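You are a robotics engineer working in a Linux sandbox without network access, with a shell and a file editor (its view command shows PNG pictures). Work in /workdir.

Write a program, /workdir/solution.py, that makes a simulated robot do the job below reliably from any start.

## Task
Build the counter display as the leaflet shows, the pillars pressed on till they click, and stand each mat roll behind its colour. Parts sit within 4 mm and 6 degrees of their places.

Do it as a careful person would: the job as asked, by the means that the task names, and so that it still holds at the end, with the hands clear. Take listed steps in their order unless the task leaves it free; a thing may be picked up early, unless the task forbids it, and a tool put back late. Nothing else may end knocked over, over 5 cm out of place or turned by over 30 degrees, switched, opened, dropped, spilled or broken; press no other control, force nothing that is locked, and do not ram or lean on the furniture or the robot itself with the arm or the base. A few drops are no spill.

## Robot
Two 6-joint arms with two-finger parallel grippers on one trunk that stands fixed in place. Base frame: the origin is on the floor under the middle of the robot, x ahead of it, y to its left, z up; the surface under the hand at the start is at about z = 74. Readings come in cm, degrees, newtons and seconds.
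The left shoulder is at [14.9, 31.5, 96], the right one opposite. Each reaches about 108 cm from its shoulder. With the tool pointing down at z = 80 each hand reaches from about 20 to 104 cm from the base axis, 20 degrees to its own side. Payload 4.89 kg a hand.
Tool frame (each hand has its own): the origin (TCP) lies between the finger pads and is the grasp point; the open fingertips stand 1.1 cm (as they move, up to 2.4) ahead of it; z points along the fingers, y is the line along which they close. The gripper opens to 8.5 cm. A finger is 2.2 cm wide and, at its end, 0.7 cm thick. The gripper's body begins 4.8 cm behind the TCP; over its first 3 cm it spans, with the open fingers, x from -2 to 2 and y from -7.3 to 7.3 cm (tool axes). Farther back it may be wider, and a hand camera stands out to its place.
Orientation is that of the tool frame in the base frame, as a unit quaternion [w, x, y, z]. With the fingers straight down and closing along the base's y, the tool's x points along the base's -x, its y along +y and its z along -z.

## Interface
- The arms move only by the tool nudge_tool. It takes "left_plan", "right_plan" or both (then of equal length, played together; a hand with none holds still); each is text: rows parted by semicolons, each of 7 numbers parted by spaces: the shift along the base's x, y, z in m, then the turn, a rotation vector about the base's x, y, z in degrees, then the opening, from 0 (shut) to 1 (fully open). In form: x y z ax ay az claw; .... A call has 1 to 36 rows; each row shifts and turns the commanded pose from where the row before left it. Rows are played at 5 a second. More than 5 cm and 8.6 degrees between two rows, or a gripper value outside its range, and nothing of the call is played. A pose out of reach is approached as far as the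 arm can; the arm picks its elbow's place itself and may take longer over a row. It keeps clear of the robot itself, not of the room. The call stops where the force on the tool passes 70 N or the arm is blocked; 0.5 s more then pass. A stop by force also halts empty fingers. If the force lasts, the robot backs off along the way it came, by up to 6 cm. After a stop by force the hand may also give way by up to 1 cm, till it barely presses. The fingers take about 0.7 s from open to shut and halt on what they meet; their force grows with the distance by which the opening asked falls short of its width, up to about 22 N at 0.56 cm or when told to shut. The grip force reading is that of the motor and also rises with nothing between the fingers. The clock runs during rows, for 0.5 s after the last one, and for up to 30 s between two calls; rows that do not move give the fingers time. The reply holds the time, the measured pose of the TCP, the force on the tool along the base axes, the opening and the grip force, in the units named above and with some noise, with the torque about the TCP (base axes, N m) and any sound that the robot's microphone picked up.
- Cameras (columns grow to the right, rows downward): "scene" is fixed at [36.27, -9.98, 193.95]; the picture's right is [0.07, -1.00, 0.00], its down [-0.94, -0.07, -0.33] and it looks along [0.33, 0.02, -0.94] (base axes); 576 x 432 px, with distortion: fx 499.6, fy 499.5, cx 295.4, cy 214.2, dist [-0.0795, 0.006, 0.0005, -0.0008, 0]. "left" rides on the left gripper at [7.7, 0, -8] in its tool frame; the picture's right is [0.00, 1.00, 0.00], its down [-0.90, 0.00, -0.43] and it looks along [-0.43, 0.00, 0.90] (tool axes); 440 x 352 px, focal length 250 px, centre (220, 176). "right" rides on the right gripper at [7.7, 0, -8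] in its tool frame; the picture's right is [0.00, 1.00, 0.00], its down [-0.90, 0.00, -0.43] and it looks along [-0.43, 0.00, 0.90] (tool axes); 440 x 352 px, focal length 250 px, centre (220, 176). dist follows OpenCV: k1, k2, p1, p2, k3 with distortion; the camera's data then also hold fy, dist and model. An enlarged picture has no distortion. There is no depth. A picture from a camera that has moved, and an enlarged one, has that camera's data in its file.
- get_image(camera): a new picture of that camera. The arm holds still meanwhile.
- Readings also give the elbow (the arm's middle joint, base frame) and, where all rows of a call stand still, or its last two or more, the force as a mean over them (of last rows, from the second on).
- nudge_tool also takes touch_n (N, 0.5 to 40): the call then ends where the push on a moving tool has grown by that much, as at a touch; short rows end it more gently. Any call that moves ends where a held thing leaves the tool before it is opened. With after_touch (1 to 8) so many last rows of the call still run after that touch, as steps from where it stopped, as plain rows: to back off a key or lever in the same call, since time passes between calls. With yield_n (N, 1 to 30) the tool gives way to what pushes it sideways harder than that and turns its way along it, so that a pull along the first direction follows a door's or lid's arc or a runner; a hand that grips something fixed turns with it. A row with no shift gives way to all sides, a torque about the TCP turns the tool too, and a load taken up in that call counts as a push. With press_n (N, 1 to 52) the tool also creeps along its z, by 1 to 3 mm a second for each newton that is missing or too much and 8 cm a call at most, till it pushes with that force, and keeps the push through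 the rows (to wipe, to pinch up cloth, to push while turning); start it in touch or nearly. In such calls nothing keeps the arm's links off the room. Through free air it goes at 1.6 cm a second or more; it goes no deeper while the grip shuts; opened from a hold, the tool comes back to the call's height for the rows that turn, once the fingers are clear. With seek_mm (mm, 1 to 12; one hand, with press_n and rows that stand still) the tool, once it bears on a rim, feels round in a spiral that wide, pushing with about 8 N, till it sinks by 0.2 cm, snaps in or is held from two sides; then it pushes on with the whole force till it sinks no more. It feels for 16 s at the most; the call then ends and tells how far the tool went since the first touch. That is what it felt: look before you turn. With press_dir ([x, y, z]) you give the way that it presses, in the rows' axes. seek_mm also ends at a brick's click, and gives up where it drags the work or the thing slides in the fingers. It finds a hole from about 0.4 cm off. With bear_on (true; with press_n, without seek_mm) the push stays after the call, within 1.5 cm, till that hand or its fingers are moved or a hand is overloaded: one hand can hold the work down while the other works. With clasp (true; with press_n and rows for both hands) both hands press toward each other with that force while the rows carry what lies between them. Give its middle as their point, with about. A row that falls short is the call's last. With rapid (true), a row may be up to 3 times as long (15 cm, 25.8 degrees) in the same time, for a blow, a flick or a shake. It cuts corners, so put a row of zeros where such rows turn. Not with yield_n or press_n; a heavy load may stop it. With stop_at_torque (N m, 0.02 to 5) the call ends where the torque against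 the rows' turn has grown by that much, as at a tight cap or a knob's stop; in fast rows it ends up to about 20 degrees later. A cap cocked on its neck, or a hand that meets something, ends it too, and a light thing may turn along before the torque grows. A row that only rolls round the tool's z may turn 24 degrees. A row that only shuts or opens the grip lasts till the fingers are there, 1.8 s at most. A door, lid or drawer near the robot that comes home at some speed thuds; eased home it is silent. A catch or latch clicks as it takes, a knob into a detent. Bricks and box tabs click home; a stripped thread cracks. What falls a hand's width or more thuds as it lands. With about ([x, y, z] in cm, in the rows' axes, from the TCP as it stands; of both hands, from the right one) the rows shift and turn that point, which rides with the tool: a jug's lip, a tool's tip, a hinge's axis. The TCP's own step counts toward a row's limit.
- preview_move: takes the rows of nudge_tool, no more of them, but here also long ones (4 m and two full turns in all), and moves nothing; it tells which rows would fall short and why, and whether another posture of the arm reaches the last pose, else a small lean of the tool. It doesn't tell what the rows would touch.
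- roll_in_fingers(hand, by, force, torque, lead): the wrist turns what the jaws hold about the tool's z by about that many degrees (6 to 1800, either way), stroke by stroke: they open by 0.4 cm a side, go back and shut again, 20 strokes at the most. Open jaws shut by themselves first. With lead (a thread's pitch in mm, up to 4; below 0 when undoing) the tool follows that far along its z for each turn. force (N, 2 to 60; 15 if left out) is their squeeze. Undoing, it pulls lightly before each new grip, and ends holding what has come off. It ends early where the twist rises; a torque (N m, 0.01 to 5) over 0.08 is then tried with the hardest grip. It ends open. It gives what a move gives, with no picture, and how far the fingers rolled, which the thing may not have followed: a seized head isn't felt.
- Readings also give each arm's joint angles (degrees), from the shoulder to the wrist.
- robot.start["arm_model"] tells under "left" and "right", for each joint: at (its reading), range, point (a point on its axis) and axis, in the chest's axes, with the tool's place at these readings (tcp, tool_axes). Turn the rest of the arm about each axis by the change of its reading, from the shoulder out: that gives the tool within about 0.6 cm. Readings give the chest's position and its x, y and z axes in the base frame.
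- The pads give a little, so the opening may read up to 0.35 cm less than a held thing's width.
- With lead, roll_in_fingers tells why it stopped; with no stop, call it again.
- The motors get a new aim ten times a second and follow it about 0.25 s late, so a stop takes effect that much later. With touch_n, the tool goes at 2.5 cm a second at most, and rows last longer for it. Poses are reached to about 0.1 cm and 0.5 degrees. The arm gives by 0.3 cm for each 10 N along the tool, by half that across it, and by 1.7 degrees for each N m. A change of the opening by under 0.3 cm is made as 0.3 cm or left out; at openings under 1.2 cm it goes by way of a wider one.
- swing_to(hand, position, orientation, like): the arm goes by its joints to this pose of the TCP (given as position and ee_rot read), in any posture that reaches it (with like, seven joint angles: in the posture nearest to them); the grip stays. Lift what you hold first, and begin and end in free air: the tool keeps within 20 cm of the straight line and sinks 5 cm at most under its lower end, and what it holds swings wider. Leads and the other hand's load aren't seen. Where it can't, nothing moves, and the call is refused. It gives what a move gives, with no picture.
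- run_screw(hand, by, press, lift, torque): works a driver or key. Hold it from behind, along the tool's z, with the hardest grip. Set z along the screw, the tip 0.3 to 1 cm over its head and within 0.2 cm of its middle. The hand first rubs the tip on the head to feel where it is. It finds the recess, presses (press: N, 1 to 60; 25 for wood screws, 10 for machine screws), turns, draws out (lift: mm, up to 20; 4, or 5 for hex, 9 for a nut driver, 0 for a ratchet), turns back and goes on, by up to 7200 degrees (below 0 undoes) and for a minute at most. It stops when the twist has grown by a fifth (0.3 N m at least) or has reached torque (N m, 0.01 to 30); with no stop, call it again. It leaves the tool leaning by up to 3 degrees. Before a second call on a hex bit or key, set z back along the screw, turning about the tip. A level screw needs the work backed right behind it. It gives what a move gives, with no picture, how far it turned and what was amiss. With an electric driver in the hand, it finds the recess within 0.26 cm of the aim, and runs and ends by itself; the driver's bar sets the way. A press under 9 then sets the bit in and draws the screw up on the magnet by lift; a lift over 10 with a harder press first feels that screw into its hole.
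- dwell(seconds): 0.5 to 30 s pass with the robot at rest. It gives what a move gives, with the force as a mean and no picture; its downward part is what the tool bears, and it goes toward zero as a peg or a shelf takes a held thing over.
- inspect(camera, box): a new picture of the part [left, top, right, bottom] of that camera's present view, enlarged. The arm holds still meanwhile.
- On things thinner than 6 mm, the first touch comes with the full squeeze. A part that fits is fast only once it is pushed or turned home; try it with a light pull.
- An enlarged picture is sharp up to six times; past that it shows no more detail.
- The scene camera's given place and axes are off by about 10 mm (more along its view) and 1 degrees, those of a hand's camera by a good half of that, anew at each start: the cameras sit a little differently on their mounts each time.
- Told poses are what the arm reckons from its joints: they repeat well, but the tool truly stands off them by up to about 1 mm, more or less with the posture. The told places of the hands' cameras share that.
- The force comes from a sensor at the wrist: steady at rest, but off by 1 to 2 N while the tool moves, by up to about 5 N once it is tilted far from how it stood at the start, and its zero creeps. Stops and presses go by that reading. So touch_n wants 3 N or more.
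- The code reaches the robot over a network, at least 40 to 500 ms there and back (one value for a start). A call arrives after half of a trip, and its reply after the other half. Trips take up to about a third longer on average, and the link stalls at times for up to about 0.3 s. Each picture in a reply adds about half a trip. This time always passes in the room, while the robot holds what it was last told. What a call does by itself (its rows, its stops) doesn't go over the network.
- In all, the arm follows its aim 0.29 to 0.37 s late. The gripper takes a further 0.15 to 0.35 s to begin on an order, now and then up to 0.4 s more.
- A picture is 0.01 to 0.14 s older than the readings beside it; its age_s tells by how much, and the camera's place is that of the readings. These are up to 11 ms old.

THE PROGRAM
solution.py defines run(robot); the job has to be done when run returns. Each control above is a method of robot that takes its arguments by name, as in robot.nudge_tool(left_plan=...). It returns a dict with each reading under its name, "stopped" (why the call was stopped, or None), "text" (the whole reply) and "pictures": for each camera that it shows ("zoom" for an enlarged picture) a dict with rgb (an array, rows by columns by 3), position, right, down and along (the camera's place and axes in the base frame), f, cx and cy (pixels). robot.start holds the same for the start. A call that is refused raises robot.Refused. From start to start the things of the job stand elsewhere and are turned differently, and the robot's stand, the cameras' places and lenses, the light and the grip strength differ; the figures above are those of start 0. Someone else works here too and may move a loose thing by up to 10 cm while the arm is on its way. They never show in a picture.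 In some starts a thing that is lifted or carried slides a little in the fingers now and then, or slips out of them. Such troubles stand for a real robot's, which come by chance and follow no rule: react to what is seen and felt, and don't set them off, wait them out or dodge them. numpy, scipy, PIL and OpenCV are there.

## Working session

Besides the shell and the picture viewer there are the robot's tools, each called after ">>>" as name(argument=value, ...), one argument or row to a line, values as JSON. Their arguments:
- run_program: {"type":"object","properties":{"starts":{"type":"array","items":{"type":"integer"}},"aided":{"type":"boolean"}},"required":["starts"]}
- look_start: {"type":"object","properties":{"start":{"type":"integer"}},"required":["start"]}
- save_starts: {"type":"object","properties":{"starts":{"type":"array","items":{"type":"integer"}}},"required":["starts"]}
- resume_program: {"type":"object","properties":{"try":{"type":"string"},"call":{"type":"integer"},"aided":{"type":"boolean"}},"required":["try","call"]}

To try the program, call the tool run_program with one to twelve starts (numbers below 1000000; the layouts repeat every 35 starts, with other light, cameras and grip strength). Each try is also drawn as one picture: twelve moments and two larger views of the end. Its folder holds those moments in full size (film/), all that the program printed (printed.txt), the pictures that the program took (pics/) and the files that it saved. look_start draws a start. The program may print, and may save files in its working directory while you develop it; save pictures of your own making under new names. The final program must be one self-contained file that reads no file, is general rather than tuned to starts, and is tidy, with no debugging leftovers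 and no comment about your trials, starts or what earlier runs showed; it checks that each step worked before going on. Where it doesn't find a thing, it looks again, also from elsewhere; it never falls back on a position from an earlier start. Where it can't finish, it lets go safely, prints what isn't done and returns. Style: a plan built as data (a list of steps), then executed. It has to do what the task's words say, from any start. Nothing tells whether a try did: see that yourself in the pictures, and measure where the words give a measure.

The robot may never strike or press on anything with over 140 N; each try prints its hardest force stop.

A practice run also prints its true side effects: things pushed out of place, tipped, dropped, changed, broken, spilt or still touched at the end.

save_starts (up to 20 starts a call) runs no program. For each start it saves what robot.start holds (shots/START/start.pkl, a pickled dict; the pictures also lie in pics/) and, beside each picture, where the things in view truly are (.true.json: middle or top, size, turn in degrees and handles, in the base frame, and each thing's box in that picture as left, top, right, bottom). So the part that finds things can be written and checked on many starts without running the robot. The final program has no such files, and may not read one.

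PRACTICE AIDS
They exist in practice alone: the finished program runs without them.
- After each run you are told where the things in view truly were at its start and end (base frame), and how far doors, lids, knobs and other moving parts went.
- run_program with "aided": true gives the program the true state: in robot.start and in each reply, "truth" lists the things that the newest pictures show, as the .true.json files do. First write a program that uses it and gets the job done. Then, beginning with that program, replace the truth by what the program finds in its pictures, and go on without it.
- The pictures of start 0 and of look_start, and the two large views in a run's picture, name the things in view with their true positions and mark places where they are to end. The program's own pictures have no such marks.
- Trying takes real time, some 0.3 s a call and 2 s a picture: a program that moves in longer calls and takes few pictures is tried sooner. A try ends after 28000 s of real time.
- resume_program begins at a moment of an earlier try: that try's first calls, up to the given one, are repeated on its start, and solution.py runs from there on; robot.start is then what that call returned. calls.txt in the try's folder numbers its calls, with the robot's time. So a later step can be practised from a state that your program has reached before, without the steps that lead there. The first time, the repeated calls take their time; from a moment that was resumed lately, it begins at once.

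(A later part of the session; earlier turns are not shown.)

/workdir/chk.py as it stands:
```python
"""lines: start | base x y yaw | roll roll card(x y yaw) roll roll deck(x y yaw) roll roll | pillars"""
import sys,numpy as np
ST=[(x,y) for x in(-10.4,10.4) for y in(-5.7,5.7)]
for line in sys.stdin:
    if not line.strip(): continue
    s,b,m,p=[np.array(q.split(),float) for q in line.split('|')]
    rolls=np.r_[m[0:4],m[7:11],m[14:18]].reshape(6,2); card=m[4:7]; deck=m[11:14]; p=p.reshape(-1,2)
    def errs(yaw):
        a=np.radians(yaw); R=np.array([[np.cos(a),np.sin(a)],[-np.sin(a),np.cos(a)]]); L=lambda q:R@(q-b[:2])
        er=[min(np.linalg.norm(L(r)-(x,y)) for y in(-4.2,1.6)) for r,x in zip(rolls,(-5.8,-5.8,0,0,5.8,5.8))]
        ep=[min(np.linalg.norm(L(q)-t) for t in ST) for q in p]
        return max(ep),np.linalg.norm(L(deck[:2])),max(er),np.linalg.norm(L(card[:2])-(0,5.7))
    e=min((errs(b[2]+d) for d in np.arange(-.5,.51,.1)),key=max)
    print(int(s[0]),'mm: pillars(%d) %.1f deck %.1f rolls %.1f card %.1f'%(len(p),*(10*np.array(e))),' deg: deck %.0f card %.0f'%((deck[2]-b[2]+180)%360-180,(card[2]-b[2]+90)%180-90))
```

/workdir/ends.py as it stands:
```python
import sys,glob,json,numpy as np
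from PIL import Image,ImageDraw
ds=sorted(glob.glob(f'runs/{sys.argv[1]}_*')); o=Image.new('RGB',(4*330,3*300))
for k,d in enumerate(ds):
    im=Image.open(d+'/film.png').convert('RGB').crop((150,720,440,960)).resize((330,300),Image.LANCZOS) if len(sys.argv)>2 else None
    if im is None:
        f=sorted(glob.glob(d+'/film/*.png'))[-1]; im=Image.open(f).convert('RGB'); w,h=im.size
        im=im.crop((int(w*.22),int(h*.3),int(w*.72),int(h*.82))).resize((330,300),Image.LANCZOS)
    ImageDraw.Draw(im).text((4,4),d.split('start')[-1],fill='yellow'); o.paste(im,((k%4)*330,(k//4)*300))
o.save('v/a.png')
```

View /workdir/v/b.png

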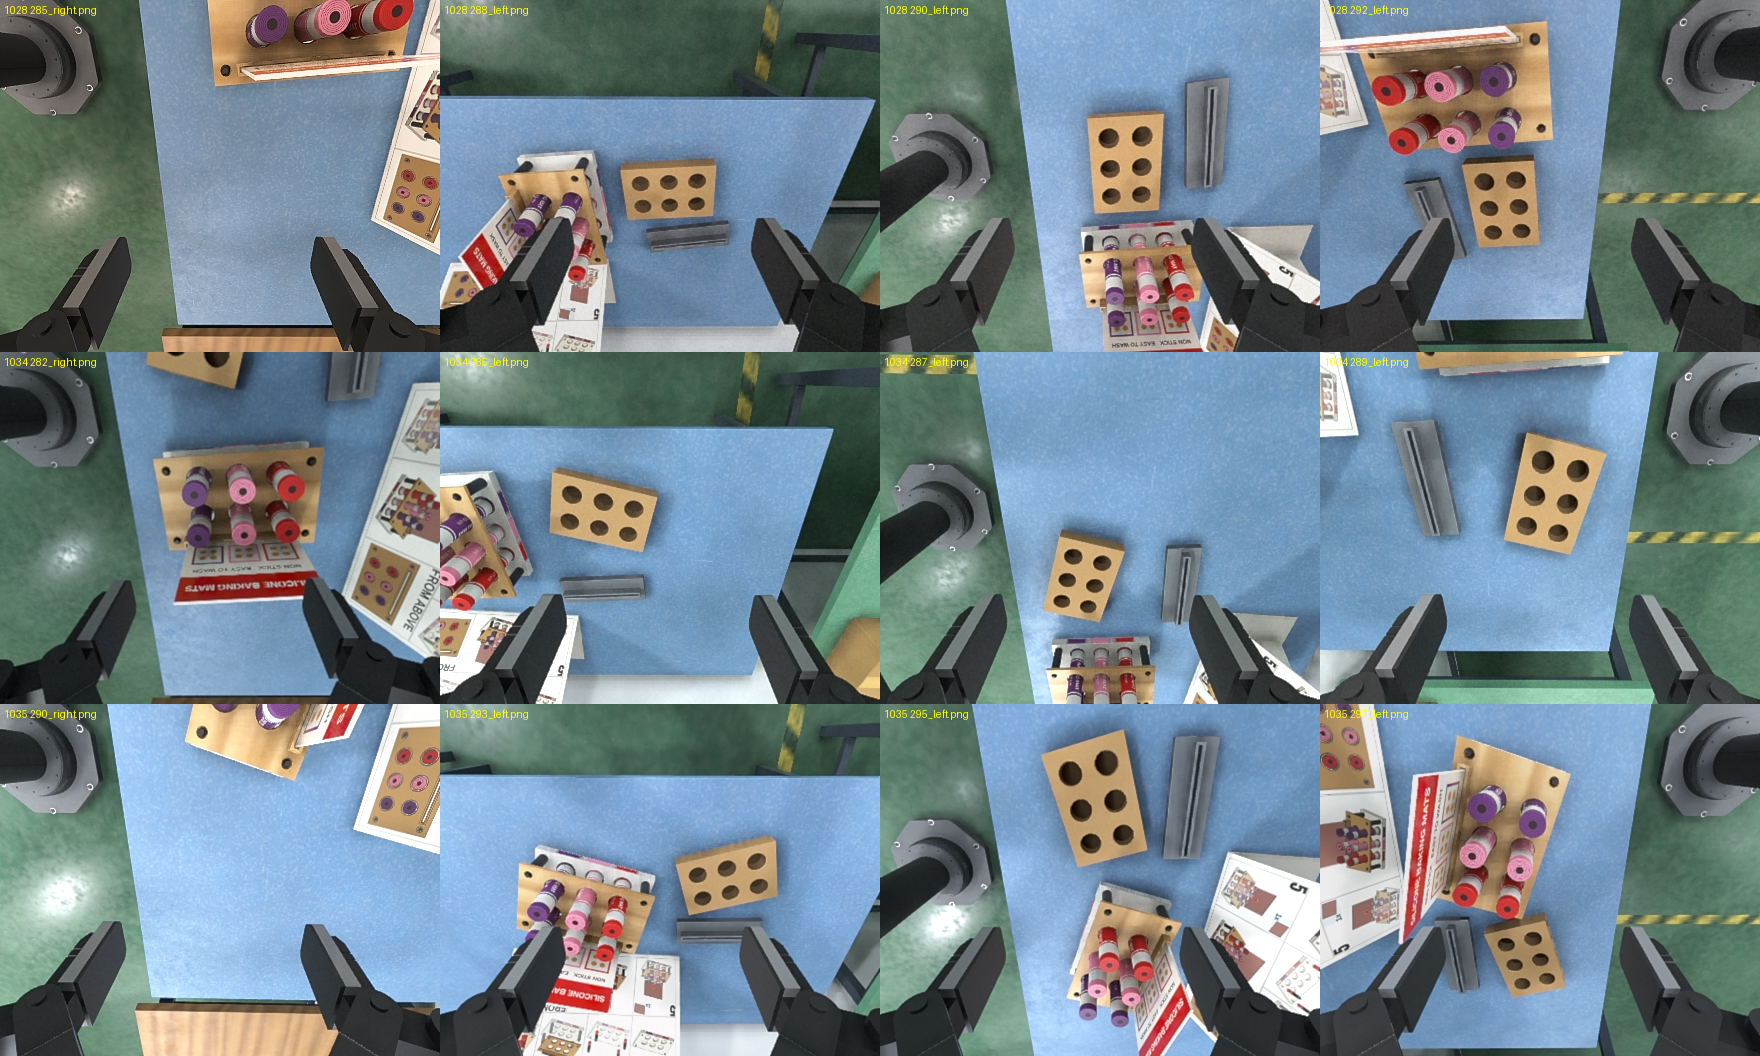

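>>> run_program(
  starts=[1039,1040,1041,1042,1043,1044,1045,1046,1047,1048,1049],
)

```text
start 1039: the program ran to its end; ended at 733 s after 297 calls; force stops 0; side effects: none; picture: runs/067_start1039/film.png
truly, at the start (base frame, cm): display base middle [80.2, 0.3, 75.5], turned -104.0 degrees; mat roll middle [83.0, 28.3, 82.1], turned 60.0 degrees; mat roll middle [77.1, 22.5, 82.1], turned 110.0 degrees; header card middle [96.4, 27.1, 83.1], turned -104.0 degrees; mat roll middle [77.2, 34.1, 82.1], turned -90.0 degrees; mat roll middle [82.9, 22.5, 82.1], turned 160.0 degrees; hole deck middle [87.3, -36.5, 75.3], turned 82.0 degrees; mat roll middle [83.0, 34.1, 82.1], turned -40.0 degrees; mat roll middle [77.2, 28.3, 82.1], turned 10.0 degrees; pillar middle [75.2, -16.6, 75.0], turned 12.0 degrees; pillar middle [75.0, -28.2, 77.5], turned -108.0 degrees; pillar middle [66.8, -13.7, 77.5], turned -109.0 degrees; pillar middle [63.6, -33.3, 75.0], turned 24.0 degrees
truly, at the end (base frame, cm): display base middle [80.6, 0.4, 75.5], turned -103.0 degrees; mat roll middle [77.9, 7.1, 82.7], turned 2.0 degrees; mat roll middle [83.4, 5.7, 82.7], turned 7.0 degrees; header card middle [86.2, -0.9, 90.1], turned 77.0 degrees; mat roll middle [82.2, 0.2, 82.7], turned -103.0 degrees; mat roll middle [76.5, 1.4, 82.7], turned 57.0 degrees; hole deck middle [80.6, 0.4, 83.3], turned -103.0 degrees; mat roll middle [80.8, -5.4, 82.7], turned 67.0 degrees; mat roll middle [75.1, -4.2, 82.7], turned -18.0 degrees; pillar middle [72.6, -8.4, 79.6], turned -162.0 degrees; pillar middle [77.4, 11.8, 79.6], turned -76.0 degrees; pillar middle [88.5, 9.2, 79.6], turned -94.0 degrees; pillar middle [83.7, -11.0, 79.6], turned -157.0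 degrees
pillar 3 on its stud: the pillar is not where it was
The display is built.

start 1040: the program ran to its end; ended at 616 s after 265 calls; force stops 0; side effects: none; picture: runs/067_start1040/film.png
truly, at the start (base frame, cm): display base middle [88.5, 5.5, 75.5], turned -143.0 degrees; mat roll middle [83.0, 31.7, 82.1], turned 33.0 degrees; mat roll middle [75.2, 29.2, 82.1], turned 83.0 degrees; header card middle [101.8, 35.9, 83.1], turned -121.0 degrees; mat roll middle [80.4, 39.5, 82.1], turned -117.0 degrees; mat roll middle [80.3, 26.6, 82.1], turned 133.0 degrees; hole deck middle [94.1, -27.4, 75.3], turned 172.0 degrees; mat roll middle [85.6, 36.9, 82.1], turned -67.0 degrees; mat roll middle [77.8, 34.4, 82.1], turned -17.0 degrees; pillar middle [80.1, -10.9, 77.5], turned -120.0 degrees; pillar middle [77.8, -17.2, 77.5], turned -113.0 degrees; pillar middle [73.2, -16.4, 77.5], turned -69.0 degrees; pillar middle [76.2, -27.6, 75.0], turned 9.0 degrees; roll holder middle [80.4, 33.0, 75.6], turned -117.0 degrees
truly, at the end (base frame, cm): display base middle [88.5, 5.6, 75.5], turned -143.0 degrees; mat roll middle [90.5, 12.4, 82.7], turned -77.0 degrees; mat roll middle [94.0, 7.8, 82.7], turned 60.0 degrees; header card middle [91.8, 0.9, 90.1], turned -143.0 degrees; mat roll middle [85.9, 9.0, 82.7], turned -141.0 degrees; mat roll middle [89.3, 4.3, 82.7], turned 110.0 degrees; hole deck middle [88.4, 5.5, 83.3], turned -143.0 degrees; mat roll middle [81.3, 5.5, 82.7], turned -75.0 degrees; mat roll middle [84.7, 0.8, 82.7], turned -40.0 degrees; pillar middle [83.5, -5.2, 79.6], turned -114.0 degrees; pillar middle [93.4, 16.3, 79.6], turned -91.0 degrees; pillar middle [100.2, 7.2, 79.6], turned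 -47.0 degrees; pillar middle [76.7, 3.9, 79.6], turned -159.0 degrees
The display is built.

start 1041: the program ran to its end; ended at 751 s after 285 calls; force stops 0; side effects: none; picture: runs/067_start1041/film.png
truly, at the start (base frame, cm): display base middle [83.1, -2.8, 75.5], turned 173.0 degrees; mat roll middle [74.2, 26.3, 82.1], turned 65.0 degrees; mat roll middle [68.9, 20.1, 82.1], turned 115.0 degrees; header card middle [86.1, 30.7, 83.1], turned -101.0 degrees; mat roll middle [68.0, 31.6, 82.1], turned -85.0 degrees; mat roll middle [74.7, 20.5, 82.1], turned 165.0 degrees; hole deck middle [86.4, -44.0, 75.3], turned 170.0 degrees; mat roll middle [73.8, 32.1, 82.1], turned -35.0 degrees; mat roll middle [68.5, 25.8, 82.1], turned 15.0 degrees; pillar middle [75.6, -20.0, 75.0], turned 88.0 degrees; pillar middle [67.2, -21.9, 75.0], turned 166.0 degrees; pillar middle [74.4, -29.4, 75.0], turned 56.0 degrees; pillar middle [62.5, -38.3, 75.0], turned -62.0 degrees; roll holder middle [71.3, 26.1, 75.6], turned -85.0 degrees; card holder middle [86.1, 30.7, 75.7], turned -101.0 degrees
truly, at the end (base frame, cm): display base middle [83.1, -2.8, 75.5], turned 173.0 degrees; mat roll middle [89.4, 0.5, 82.7], turned 132.0 degrees; mat roll middle [88.5, -5.2, 82.7], turned 93.0 degrees; header card middle [82.4, -8.6, 90.1], turned 173.0 degrees; mat roll middle [83.7, 1.4, 82.7], turned -93.0 degrees; mat roll middle [82.9, -4.4, 82.7], turned 142.0 degrees; hole deck middle [83.1, -2.9, 83.3], turned 173.0 degrees; mat roll middle [77.8, 2.1, 82.7], turned -88.0 degrees; mat roll middle [77.1, -3.7, 82.7], turned -8.0 degrees; pillar middle [92.7, -9.8, 79.6], turned -171.0 degrees; pillar middle [72.0, -7.1, 79.6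], turned 158.0 degrees; pillar middle [73.5, 4.2, 79.6], turned 19.0 degrees; pillar middle [94.1, 1.5, 79.6], turned -158.0 degrees
pillar 3 on its stud: the pillar is not where it was
The display is built.

start 1042: the program ran to its end; ended at 645 s after 267 calls; force stops 0; side effects: none; picture: runs/067_start1042/film.png
truly, at the start (base frame, cm): display base middle [81.8, -0.3, 75.5], turned 178.0 degrees; mat roll middle [74.7, 22.0, 82.1], turned 48.0 degrees; mat roll middle [67.9, 17.5, 82.1], turned 98.0 degrees; header card middle [89.3, 32.3, 83.1], turned -78.0 degrees; mat roll middle [70.2, 28.9, 82.1], turned -102.0 degrees; mat roll middle [73.6, 16.3, 82.1], turned 148.0 degrees; hole deck middle [83.6, -39.2, 75.3], turned 91.0 degrees; mat roll middle [75.9, 27.7, 82.1], turned -52.0 degrees; mat roll middle [69.0, 23.2, 82.1], turned -2.0 degrees; pillar middle [71.3, -20.3, 77.5], turned -122.0 degrees; pillar middle [61.2, -9.0, 77.5], turned -77.0 degrees; pillar middle [78.8, -14.4, 77.5], turned -78.0 degrees; pillar middle [68.4, -27.2, 77.5], turned -79.0 degrees; roll holder middle [71.9, 22.6, 75.6], turned -102.0 degrees
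truly, at the end (base frame, cm): display base middle [81.8, -0.3, 75.5], turned 178.0 degrees; mat roll middle [87.7, 3.6, 82.7], turned -118.0 degrees; mat roll middle [87.6, -2.2, 82.7], turned 81.0 degrees; header card middle [81.7, -6.1, 90.1], turned -2.0 degrees; mat roll middle [82.0, 3.8, 82.7], turned -88.0 degrees; mat roll middle [81.7, -2.0, 82.7], turned 132.0 degrees; hole deck middle [81.8, -0.4, 83.3], turned 178.0 degrees; mat roll middle [75.9, -1.7, 82.7], turned -69.0 degrees; mat roll middle [76.1, 4.1, 82.7], turned -48.0 degrees; pillar middle [71.2, -5.7, 79.6], turned -125.0 degrees; pillar middle [71.6, 5.7, 79.6], turned -64.0 degrees; pillar middle [92.4, 5.0, 79.6], turned -64.0 degrees; pillar middle [92.0, -6.4, 79.6], turned -65.0 degrees
The display is built.

start 1043: the program ran to its end; ended at 688 s after 287 calls; force stops 0; side effects: none; picture: runs/067_start1043/film.png
truly, at the start (base frame, cm): display base middle [83.6, 3.1, 75.5], turned -1.0 degrees; mat roll middle [83.6, 30.7, 82.1], turned 78.0 degrees; mat roll middle [79.8, 23.4, 82.1], turned 128.0 degrees; header card middle [95.2, 35.4, 83.1], turned -92.0 degrees; mat roll middle [76.3, 34.4, 82.1], turned -72.0 degrees; mat roll middle [85.4, 25.1, 82.1], turned 178.0 degrees; hole deck middle [89.1, -28.7, 75.3], turned -87.0 degrees; mat roll middle [81.8, 36.2, 82.1], turned -22.0 degrees; mat roll middle [78.1, 28.9, 82.1], turned 28.0 degrees; pillar middle [80.7, -11.8, 75.0], turned 150.0 degrees; pillar middle [69.7, -16.0, 75.0], turned 3.0 degrees; pillar middle [74.7, -24.1, 77.5], turned -89.0 degrees; pillar middle [73.9, -35.4, 75.0], turned -24.0 degrees; roll holder middle [80.8, 29.8, 75.6], turned -72.0 degrees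; card holder middle [95.2, 35.4, 75.7], turned -92.0 degrees
truly, at the end (base frame, cm): display base middle [83.6, 3.0, 75.5], turned -1.0 degrees; mat roll middle [77.8, 4.7, 82.7], turned 27.0 degrees; mat roll middle [77.8, -1.1, 82.7], turned 112.0 degrees; header card middle [83.8, 8.7, 90.1], turned 179.0 degrees; mat roll middle [83.5, -1.3, 82.7], turned -87.0 degrees; mat roll middle [83.6, 4.7, 82.7], turned 72.0 degrees; hole deck middle [83.6, 3.0, 83.3], turned -1.0 degrees; mat roll middle [89.2, -1.2, 82.7], turned 78.0 degrees; mat roll middle [89.4, 4.5, 82.7], turned 12.0 degrees; pillar middle [73.1, -2.6, 79.6], turned 127.0 degrees; pillar middle [73.2, 8.8, 79.6], turned -151.0 degrees; pillar middle [94.0, 8.6, 79.6], turned -74.0 degrees; pillar middle [93.9, -2.8, 79.6], turned -165.0 degrees
pillar 4 on its stud: the pillar has slipped out of the fingers
The display is built.

start 1044: the program ran to its end; ended at 782 s after 317 calls; force stops 0; side effects: none; picture: runs/067_start1044/film.png
truly, at the start (base frame, cm): display base middle [87.7, 11.2, 75.5], turned 1.0 degrees; mat roll middle [86.7, 33.7, 82.1], turned 47.0 degrees; mat roll middle [79.8, 29.3, 82.1], turned 97.0 degrees; header card middle [109.2, 33.9, 83.1], turned -105.0 degrees; mat roll middle [82.4, 40.6, 82.1], turned -103.0 degrees; mat roll middle [85.4, 28.0, 82.1], turned 147.0 degrees; hole deck middle [94.9, -24.7, 75.3], turned 175.0 degrees; mat roll middle [88.1, 39.3, 82.1], turned -53.0 degrees; mat roll middle [81.1, 35.0, 82.1], turned -3.0 degrees; pillar middle [79.6, -6.8, 75.0], turned 172.0 degrees; pillar middle [76.1, -14.1, 75.0], turned 154.0 degrees; pillar middle [78.7, -21.0, 77.5], turned -128.0 degrees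; pillar middle [77.2, -27.7, 77.5], turned -114.0 degrees
truly, at the end (base frame, cm): display base middle [87.7, 11.3, 75.5], turned 1.0 degrees; mat roll middle [81.8, 12.7, 82.7], turned 3.0 degrees; mat roll middle [81.9, 7.1, 82.7], turned 83.0 degrees; header card middle [87.5, 17.0, 90.1], turned -179.0 degrees; mat roll middle [87.8, 7.0, 82.7], turned -132.0 degrees; mat roll middle [87.6, 13.0, 82.7], turned 73.0 degrees; hole deck middle [87.7, 11.3, 83.3], turned 1.0 degrees; mat roll middle [93.5, 7.2, 82.7], turned -22.0 degrees; mat roll middle [93.5, 13.0, 82.7], turned 14.0 degrees; pillar middle [77.4, 5.3, 79.6], turned -148.0 degrees; pillar middle [77.1, 16.7, 79.6], turned -149.0 degrees; pillar middle [98.2, 5.8, 79.6], turned -98.0 degrees
The display is built.

start 1045: the program ran to its end; ended at 894 s after 320 calls; force stops 0; side effects: none; picture: runs/067_start1045/film.png
truly, at the start (base frame, cm): display base middle [83.6, 4.6, 75.5], turned -90.0 degrees; mat roll middle [79.3, 33.0, 82.1], turned 27.0 degrees; mat roll middle [71.3, 31.3, 82.1], turned 77.0 degrees; header card middle [104.5, 31.7, 83.1], turned -87.0 degrees; mat roll middle [77.5, 41.0, 82.1], turned -123.0 degrees; mat roll middle [76.2, 28.1, 82.1], turned 127.0 degrees; hole deck middle [89.8, -25.5, 75.3], turned 15.0 degrees; mat roll middle [82.4, 37.9, 82.1], turned -73.0 degrees; mat roll middle [74.4, 36.1, 82.1], turned -23.0 degrees; pillar middle [70.3, -7.1, 75.0], turned -85.0 degrees; pillar middle [73.0, -14.6, 77.5], turned -120.0 degrees; pillar middle [68.5, -16.4, 77.5], turned -77.0 degrees; pillar middle [69.4, -31.4, 77.5], turned -59.0 degrees
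truly, at the end (base frame, cm): display base middle [83.6, 4.6, 75.5], turned -90.0 degrees; mat roll middle [79.4, 10.6, 82.7], turned -19.0 degrees; mat roll middle [85.3, 10.5, 82.7], turned 32.0 degrees; header card middle [89.3, 4.6, 90.1], turned -91.0 degrees; mat roll middle [85.1, 4.6, 82.7], turned 177.0 degrees; mat roll middle [79.5, 4.7, 82.7], turned 67.0 degrees; hole deck middle [83.6, 4.6, 83.3], turned -90.0 degrees; mat roll middle [79.2, -1.2, 82.7], turned -133.0 degrees; mat roll middle [85.1, -1.1, 82.7], turned -52.0 degrees; pillar middle [89.3, -5.8, 79.6], turned -164.0 degrees; pillar middle [77.9, 15.0, 79.6], turned -105.0 degrees; pillar middle [89.3, 15.0, 79.6], turned -78.0 degrees; pillar middle [77.9, -5.8, 79.6], turned 22.0 degrees
pillar 2 on its stud: the pillar has slipped out of the fingers
the deck on the pillars: the deck has slipped out of the fingers
the back purple roll: the purple roll has slipped out of the fingers
The display is built.

start 1046: the program ran to its end; ended at 660 s after 266 calls; force stops 0; side effects: none; picture: runs/067_start1046/film.png
truly, at the start (base frame, cm): display base middle [81.0, 11.3, 75.5], turned 102.0 degrees; mat roll middle [72.2, 37.2, 82.1], turned 51.0 degrees; mat roll middle [65.5, 32.4, 82.1], turned 101.0 degrees; header card middle [84.8, 43.2, 83.1], turned -102.0 degrees; mat roll middle [67.3, 43.9, 82.1], turned -99.0 degrees; mat roll middle [71.3, 31.5, 82.1], turned 151.0 degrees; hole deck middle [84.4, -19.7, 75.3], turned 73.0 degrees; mat roll middle [73.1, 43.0, 82.1], turned -49.0 degrees; mat roll middle [66.4, 38.1, 82.1], turned 1.0 degrees; pillar middle [64.3, -4.0, 75.0], turned -146.0 degrees; pillar middle [63.9, -10.7, 77.5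], turned -94.0 degrees; pillar middle [61.5, -14.6, 77.5], turned -70.0 degrees; pillar middle [66.7, -18.0, 75.0], turned -73.0 degrees
truly, at the end (base frame, cm): display base middle [81.0, 11.3, 75.5], turned 102.0 degrees; mat roll middle [80.6, 5.5, 82.7], turned -88.0 degrees; mat roll middle [86.4, 6.5, 82.7], turned 52.0 degrees; header card middle [75.5, 10.2, 90.1], turned 102.0 degrees; mat roll middle [79.5, 11.0, 82.7], turned 168.0 degrees; mat roll middle [85.2, 12.2, 82.7], turned 87.0 degrees; hole deck middle [81.1, 11.3, 83.3], turned 101.0 degrees; mat roll middle [83.9, 17.8, 82.7], turned -98.0 degrees; mat roll middle [78.2, 16.8, 82.7], turned -48.0 degrees; pillar middle [77.5, 0.0, 79.6], turned 162.0 degrees; pillar middle [84.5, 22.7, 79.6], turned -7.0 degrees; pillar middle [88.7, 2.3, 79.6], turned -58.0 degrees; pillar middle [73.3, 20.4, 79.6], turned -137.0 degrees
The display is built.

start 1047: the program ran to its end; ended at 614 s after 254 calls; force stops 0; side effects: none; picture: runs/067_start1047/film.png
truly, at the start (base frame, cm): display base middle [83.7, -0.6, 75.5], turned -95.0 degrees; mat roll middle [89.5, 23.7, 82.1], turned 50.0 degrees; mat roll middle [82.8, 19.0, 82.1], turned 100.0 degrees; header card middle [102.1, 24.0, 83.1], turned -76.0 degrees; mat roll middle [84.7, 30.4, 82.1], turned -100.0 degrees; mat roll middle [88.5, 18.0, 82.1], turned 150.0 degrees; hole deck middle [92.5, -29.7, 75.3], turned -173.0 degrees; mat roll middle [90.4, 29.4, 82.1], turned -50.0 degrees; mat roll middle [83.7, 24.7, 82.1], turned 0.0 degrees; pillar middle [85.8, -16.7, 77.5], turned -73.0 degrees; pillar middle [77.2, -17.7, 77.5], turned -86.0 degrees; pillar middle [71.8, -24.5, 77.5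], turned -75.0 degrees; pillar middle [75.6, -33.4, 77.5], turned -123.0 degrees
truly, at the end (base frame, cm): display base middle [83.6, -0.6, 75.5], turned -95.0 degrees; mat roll middle [79.9, 5.7, 82.7], turned 0.0 degrees; mat roll middle [85.6, 5.2, 82.7], turned 20.0 degrees; header card middle [89.3, -1.2, 90.1], turned -95.0 degrees; mat roll middle [85.1, -0.7, 82.7], turned 150.0 degrees; mat roll middle [79.4, -0.2, 82.7], turned 70.0 degrees; hole deck middle [83.6, -0.6, 83.3], turned -95.0 degrees; mat roll middle [84.5, -6.5, 82.7], turned -21.0 degrees; mat roll middle [78.8, -5.9, 82.7], turned -20.0 degrees; pillar middle [76.9, -10.4, 79.6], turned -79.0 degrees; pillar middle [90.2, 9.2, 79.6], turned -31.0 degrees; pillar middle [78.9, 10.3, 79.6], turned -50.0 degrees; pillar middle [88.3, -11.5, 79.6], turned -105.0 degrees
The display is built.

start 1048: the program ran to its end; ended at 686 s after 280 calls; force stops 0; side effects: none; picture: runs/067_start1048/film.png
truly, at the start (base frame, cm): display base middle [83.8, -6.7, 75.5], turned -180.0 degrees; mat roll middle [79.1, 17.3, 82.1], turned 57.0 degrees; mat roll middle [73.0, 11.8, 82.1], turned 107.0 degrees; header card middle [95.6, 24.6, 83.1], turned -86.0 degrees; mat roll middle [73.6, 23.4, 82.1], turned -93.0 degrees; mat roll middle [78.8, 11.5, 82.1], turned 157.0 degrees; hole deck middle [93.4, -36.3, 75.3], turned -89.0 degrees; mat roll middle [79.4, 23.1, 82.1], turned -43.0 degrees; mat roll middle [73.3, 17.6, 82.1], turned 7.0 degrees; pillar middle [75.6, -19.5, 75.0], turned 7.0 degrees; pillar middle [68.9, -18.2, 77.5], turned -118.0 degrees; pillar middle [79.0, -36.2, 77.5], turned -80.0 degrees; pillar middle [74.4, -29.3, 75.0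], turned -13.0 degrees
truly, at the end (base frame, cm): display base middle [83.7, -6.7, 75.5], turned -180.0 degrees; mat roll middle [89.4, -2.4, 82.7], turned 168.0 degrees; mat roll middle [89.4, -8.3, 82.7], turned 78.0 degrees; header card middle [83.9, -12.4, 90.1], turned 1.0 degrees; mat roll middle [83.7, -2.4, 82.7], turned -92.0 degrees; mat roll middle [83.8, -8.3, 82.7], turned 143.0 degrees; hole deck middle [83.7, -6.7, 83.3], turned -179.0 degrees; mat roll middle [77.9, -2.5, 82.7], turned -87.0 degrees; mat roll middle [77.9, -8.4, 82.7], turned -7.0 degrees; pillar middle [73.4, -12.5, 79.6], turned -164.0 degrees; pillar middle [94.2, -12.3, 79.6], turned -118.0 degrees; pillar middle [94.1, -0.9, 79.6], turned -77.0 degrees; pillar middle [73.3, -1.1, 79.6], turned -164.0 degrees
the deck on the pillars: the deck is not where it was
The display is built.

start 1049: the program ran to its end; ended at 643 s after 274 calls; force stops 0; side effects: none; picture: runs/067_start1049/film.png
truly, at the start (base frame, cm): display base middle [77.7, 5.1, 75.5], turned -5.0 degrees; mat roll middle [73.6, 25.9, 82.1], turned 38.0 degrees; mat roll middle [66.0, 22.7, 82.1], turned 88.0 degrees; header card middle [91.7, 26.7, 83.1], turned -105.0 degrees; mat roll middle [70.4, 33.5, 82.1], turned -112.0 degrees; mat roll middle [71.4, 20.5, 82.1], turned 138.0 degrees; hole deck middle [79.6, -32.2, 75.3], turned -97.0 degrees; mat roll middle [75.8, 31.3, 82.1], turned -62.0 degrees; mat roll middle [68.2, 28.1, 82.1], turned -12.0 degrees; pillar middle [75.8, -14.2, 75.0], turned 32.0 degrees; pillar middle [64.7, -14.1, 77.5], turned -100.0 degrees; pillar middle [65.1, -23.9, 77.5], turned -115.0 degrees; pillar middle [65.5, -32.1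, 77.5], turned -106.0 degrees; roll holder middle [70.9, 27.0, 75.6], turned -112.0 degrees
truly, at the end (base frame, cm): display base middle [77.7, 5.1, 75.5], turned -5.0 degrees; mat roll middle [71.4, 1.5, 82.7], turned 18.0 degrees; mat roll middle [71.9, 7.3, 82.7], turned 38.0 degrees; header card middle [78.2, 10.8, 90.1], turned 175.0 degrees; mat roll middle [77.1, 1.0, 82.7], turned -133.0 degrees; mat roll middle [77.6, 6.8, 82.7], turned -23.0 degrees; hole deck middle [77.6, 5.1, 83.3], turned -5.0 degrees; mat roll middle [83.5, 6.3, 82.7], turned -52.0 degrees; mat roll middle [82.9, 0.5, 82.7], turned -63.0 degrees; pillar middle [66.8, 0.4, 79.6], turned -156.0 degrees; pillar middle [87.5, -1.5, 79.6], turned -89.0 degrees; pillar middle [67.8, 11.7, 79.6], turned -90.0 degrees; pillar middle [88.5, 9.9, 79.6], turned -66.0 degrees
the deck on the pillars: the deck has slipped out of the fingers
The display is built.
```

```bash
cd /workdir && python3 chk.py <<'E'
1039|80.6 0.4 -103|77.9 7.1 83.4 5.7 86.2 -0.9 77 82.2 0.2 76.5 1.4 80.6 0.4 -103 80.8 -5.4 75.1 -4.2|72.6 -8.4 77.4 11.8 88.5 9.2 83.7 -11.0
1040|88.5 5.6 -143|90.5 12.4 94.0 7.8 91.8 0.9 -143 85.9 9.0 89.3 4.3 88.4 5.5 -143 81.3 5.5 84.7 0.8|83.5 -5.2 93.4 16.3 100.2 7.2 76.7 3.9
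1041|83.1 -2.8 173|89.4 0.5 88.5 -5.2 82.4 -8.6 173 83.7 1.4 82.9 -4.4 83.1 -2.9 173 77.8 2.1 77.1 -3.7|92.7 -9.8 72.0 -7.1 73.5 4.2 94.1 1.5
1042|81.8 -0.3 178|87.7 3.6 87.6 -2.2 81.7 -6.1 -2 82.0 3.8 81.7 -2.0 81.8 -0.4 178 75.9 -1.7 76.1 4.1|71.2 -5.7 71.6 5.7 92.4 5.0 92.0 -6.4
1043|83.6 3.0 -1|77.8 4.7 77.8 -1.1 83.8 8.7 179 83.5 -1.3 83.6 4.7 83.6 3.0 -1 89.2 -1.2 89.4 4.5|73.1 -2.6 73.2 8.8 94.0 8.6 93.9 -2.8
1044|87.7 11.3 1|81.8 12.7 81.9 7.1 87.5 17.0 -179 87.8 7.0 87.6 13.0 87.7 11.3 1 93.5 7.2 93.5 13.0|77.4 5.3 77.1 16.7 98.2 5.8
1045|83.6 4.6 -90|79.4 10.6 85.3 10.5 89.3 4.6 -91 85.1 4.6 79.5 4.7 83.6 4.6 -90 79.2 -1.2 85.1 -1.1|89.3 -5.8 77.9 15.0 89.3 15.0 77.9 -5.8
1046|81.0 11.3 102|80.6 5.5 86.4 6.5 75.5 10.2 102 79.5 11.0 85.2 12.2 81.1 11.3 101 83.9 17.8 78.2 16.8|77.5 0.0 84.5 22.7 88.7 2.3 73.3 20.4
1047|83.6 -0.6 -95|79.9 5.7 85.6 5.2 89.3 -1.2 -95 85.1 -0.7 79.4 -0.2 83.6 -0.6 -95 84.5 -6.5 78.8 -5.9|76.9 -10.4 90.2 9.2 78.9 10.3 88.3 -11.5
1048|83.7 -6.7 -180|89.4 -2.4 89.4 -8.3 83.9 -12.4 1 83.7 -2.4 83.8 -8.3 83.7 -6.7 -179 77.9 -2.5 77.9 -8.4|73.4 -12.5 94.2 -12.3 94.1 -0.9 73.3 -1.1
1049|77.7 5.1 -5|71.4 1.5 71.9 7.3 78.2 10.8 175 77.1 1.0 77.6 6.8 77.6 5.1 -5 83.5 6.3 82.9 0.5|66.8 0.4 87.5 -1.5 67.8 11.7 88.5 9.9
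E
python3 ends.py 067
python3 - <<'E'
import glob
from PIL import Image,ImageDraw
o=Image.new('RGB',(4*440,3*352))
ds=sorted(glob.glob('runs/067_*'))
for k,d in enumerate(ds):
    fs=sorted(glob.glob(d+'/pics/*_left.png'))
    f=fs[-2]
    im=Image.open(f).convert('RGB').resize((440,352)); ImageDraw.Draw(im).text((4,4),d[-4:]+' '+f.split('/')[-1],fill='yellow'); o.paste(im,((k%4)*440,(k//4)*352))
f=sorted(glob.glob('runs/067_start1044/pics/*_left.png'))[-3]
im=Image.open(f).convert('RGB').resize((440,352)); ImageDraw.Draw(im).text((4,4),'1044 '+f.split('/')[-1],fill='yellow'); o.paste(im,(3*440,2*352))
o.save('v/b.png')
E
for d in runs/065_* runs/066_* runs/067_*; do n=$(grep -v "The display is built" $d/printed.txt | grep -c .); [ $n -gt 0 ] && { echo $d; grep -v "The display is built" $d/printed.txt; }; done; for d in runs/065_* runs/066_* runs/067_*; do md5sum < $d/solution.py; done | sort | uniq -c
```

```text
1039 mm: pillars(4) 0.8 deck 0.0 rolls 2.1 card 0.6  deg: deck 0 card 0
1040 mm: pillars(4) 0.9 deck 1.4 rolls 1.6 card 1.6  deg: deck 0 card 0
1041 mm: pillars(4) 0.6 deck 1.0 rolls 1.5 card 1.6  deg: deck 0 card 0
1042 mm: pillars(4) 0.8 deck 1.0 rolls 1.3 card 1.3  deg: deck 0 card 0
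1043 mm: pillars(4) 1.3 deck 0.0 rolls 1.6 card 1.0  deg: deck 0 card 0
1044 mm: pillars(3) 1.4 deck 0.0 rolls 1.4 card 0.9  deg: deck 0 card 0
1045 mm: pillars(4) 1.0 deck 0.0 rolls 1.7 card 0.5  deg: deck 0 card -1
1046 mm: pillars(4) 0.7 deck 1.0 rolls 2.0 card 0.9  deg: deck -1 card 0
1047 mm: pillars(4) 1.3 deck 0.0 rolls 1.9 card 1.1  deg: deck 0 card 0
1048 mm: pillars(4) 0.5 deck 0.0 rolls 1.2 card 1.5  deg: deck 1 card 1
1049 mm: pillars(4) 1.0 deck 1.0 rolls 2.6 card 0.2  deg: deck 0 card 0
runs/065_start1019
pillar 3 on its stud: the pillar has slipped out of the fingers
pillar 4 on its stud: the pillar has slipped out of the fingers
runs/065_start1020
the header card in its slot: the display is not where it was
runs/066_start1027
looking round: the base is not to be seen
runs/066_start1037
pillar 4 on its stud: the pillar is not where it was
runs/066_start1038
the back purple roll: the purple roll has slipped out of the fingers
runs/067_start1039
pillar 3 on its stud: the pillar is not where it was
runs/067_start1041
pillar 3 on its stud: the pillar is not where it was
runs/067_start1043
pillar 4 on its stud: the pillar has slipped out of the fingers
runs/067_start1045
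pillar 2 on its stud: the pillar has slipped out of the fingers
the deck on the pillars: the deck has slipped out of the fingers
the back purple roll: the purple roll has slipped out of the fingers
runs/067_start1048
the deck on the pillars: the deck is not where it was
runs/067_start1049
the deck on the pillars: the deck has slipped out of the fingers
     35 07274227021b0ea5b517510db490673e  -
```

View /workdir/v/a.png

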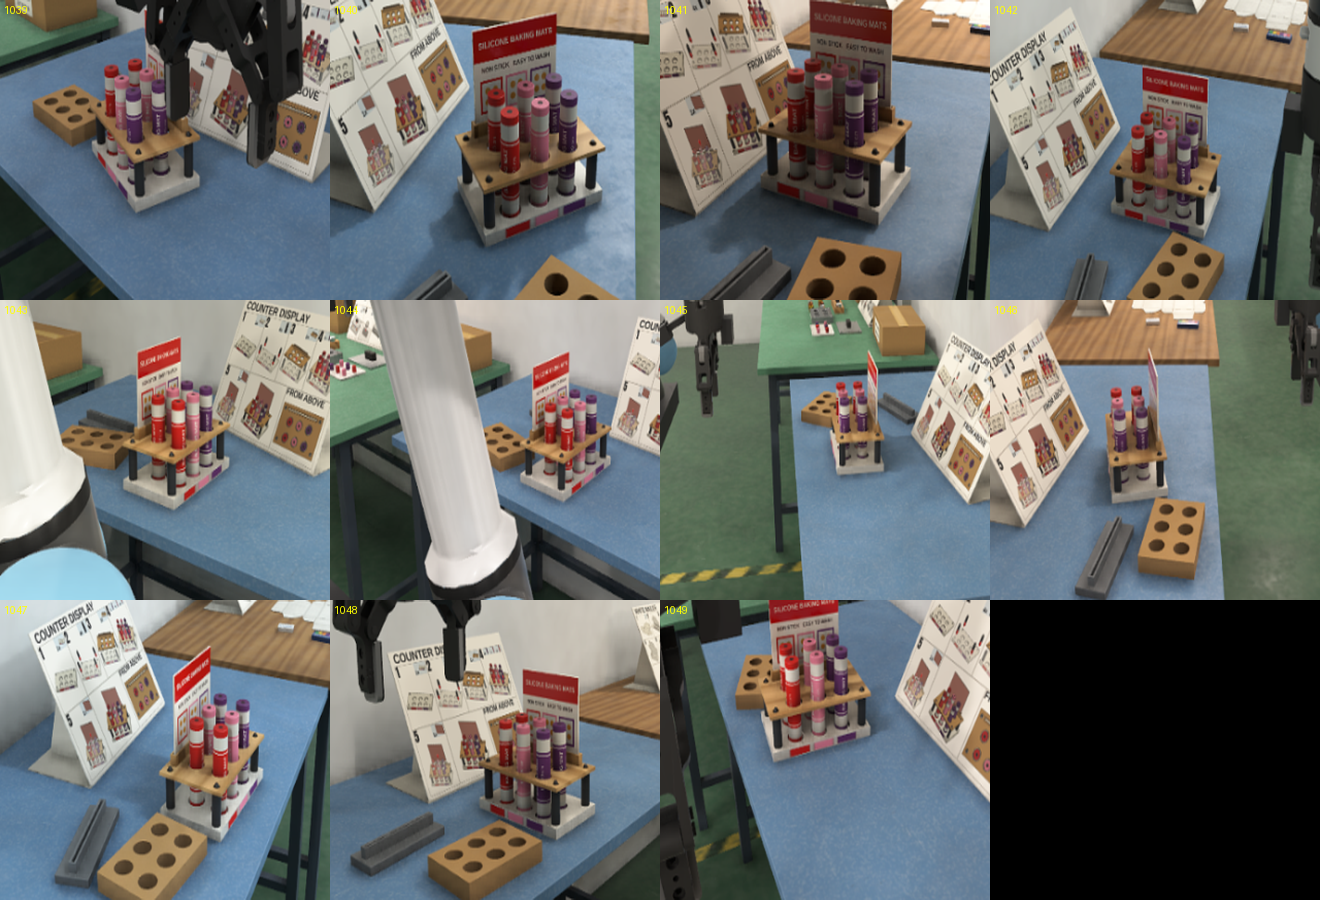

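View /workdir/v/b.png

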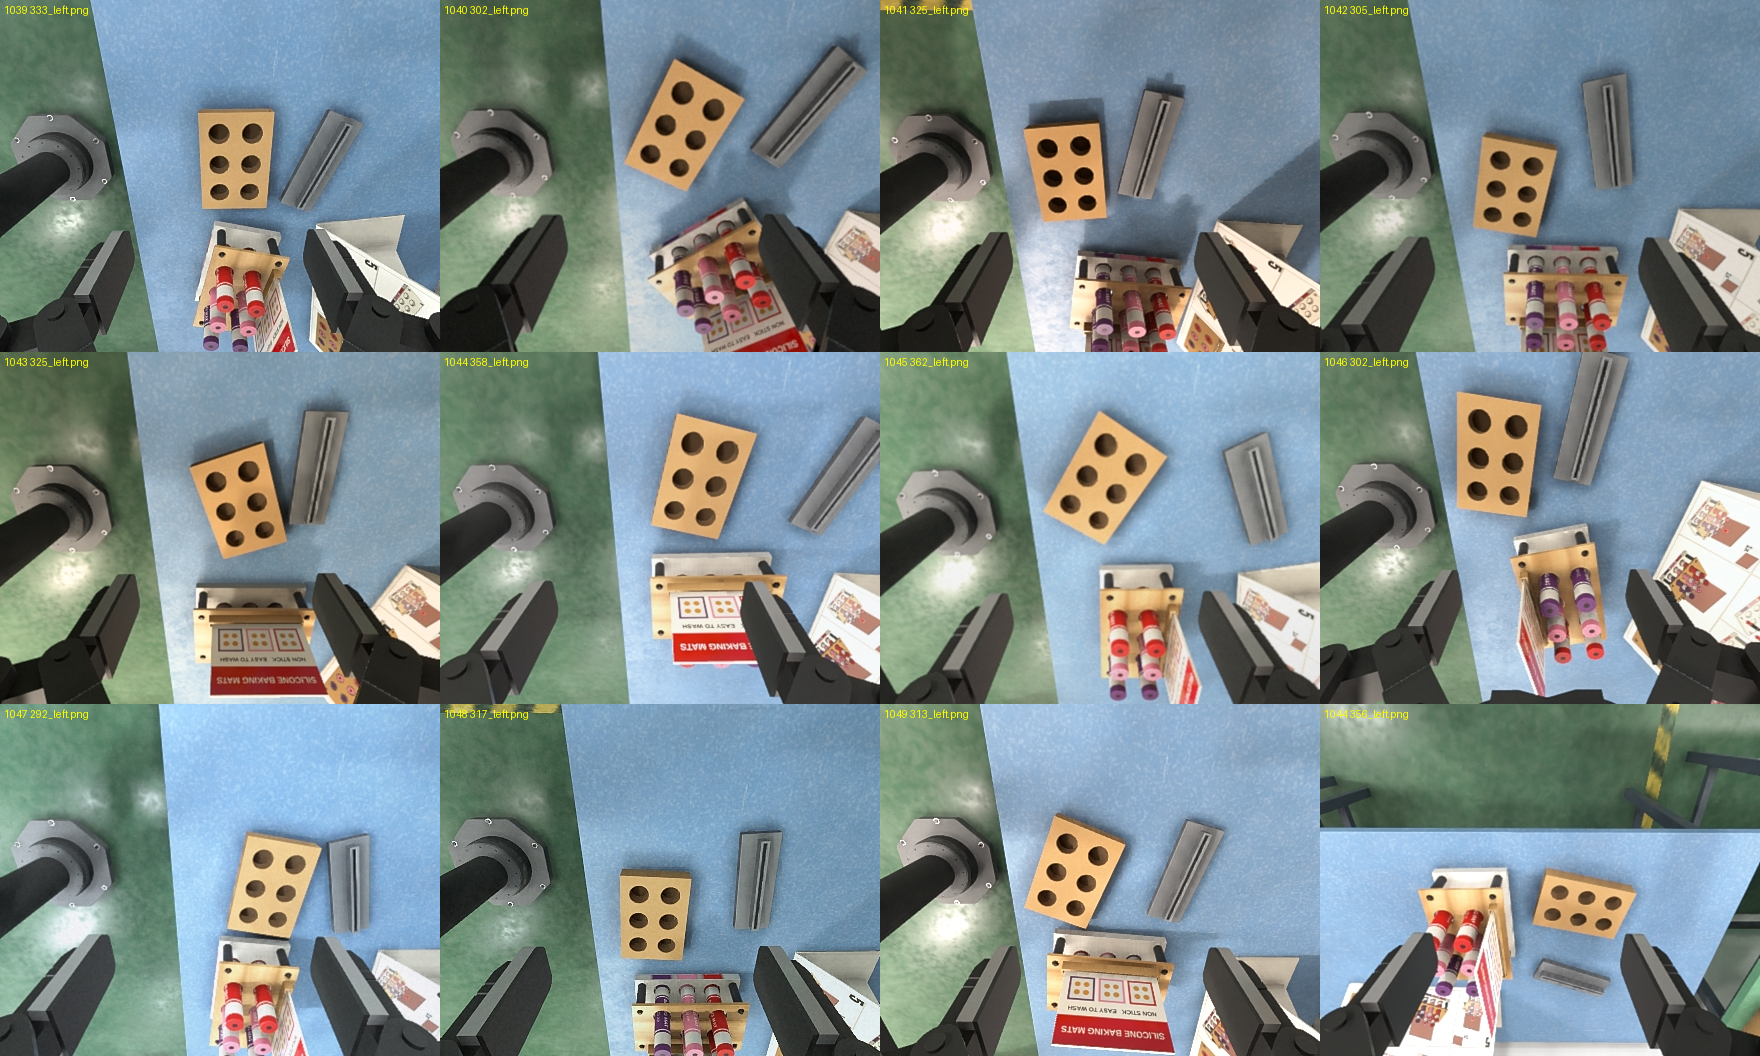

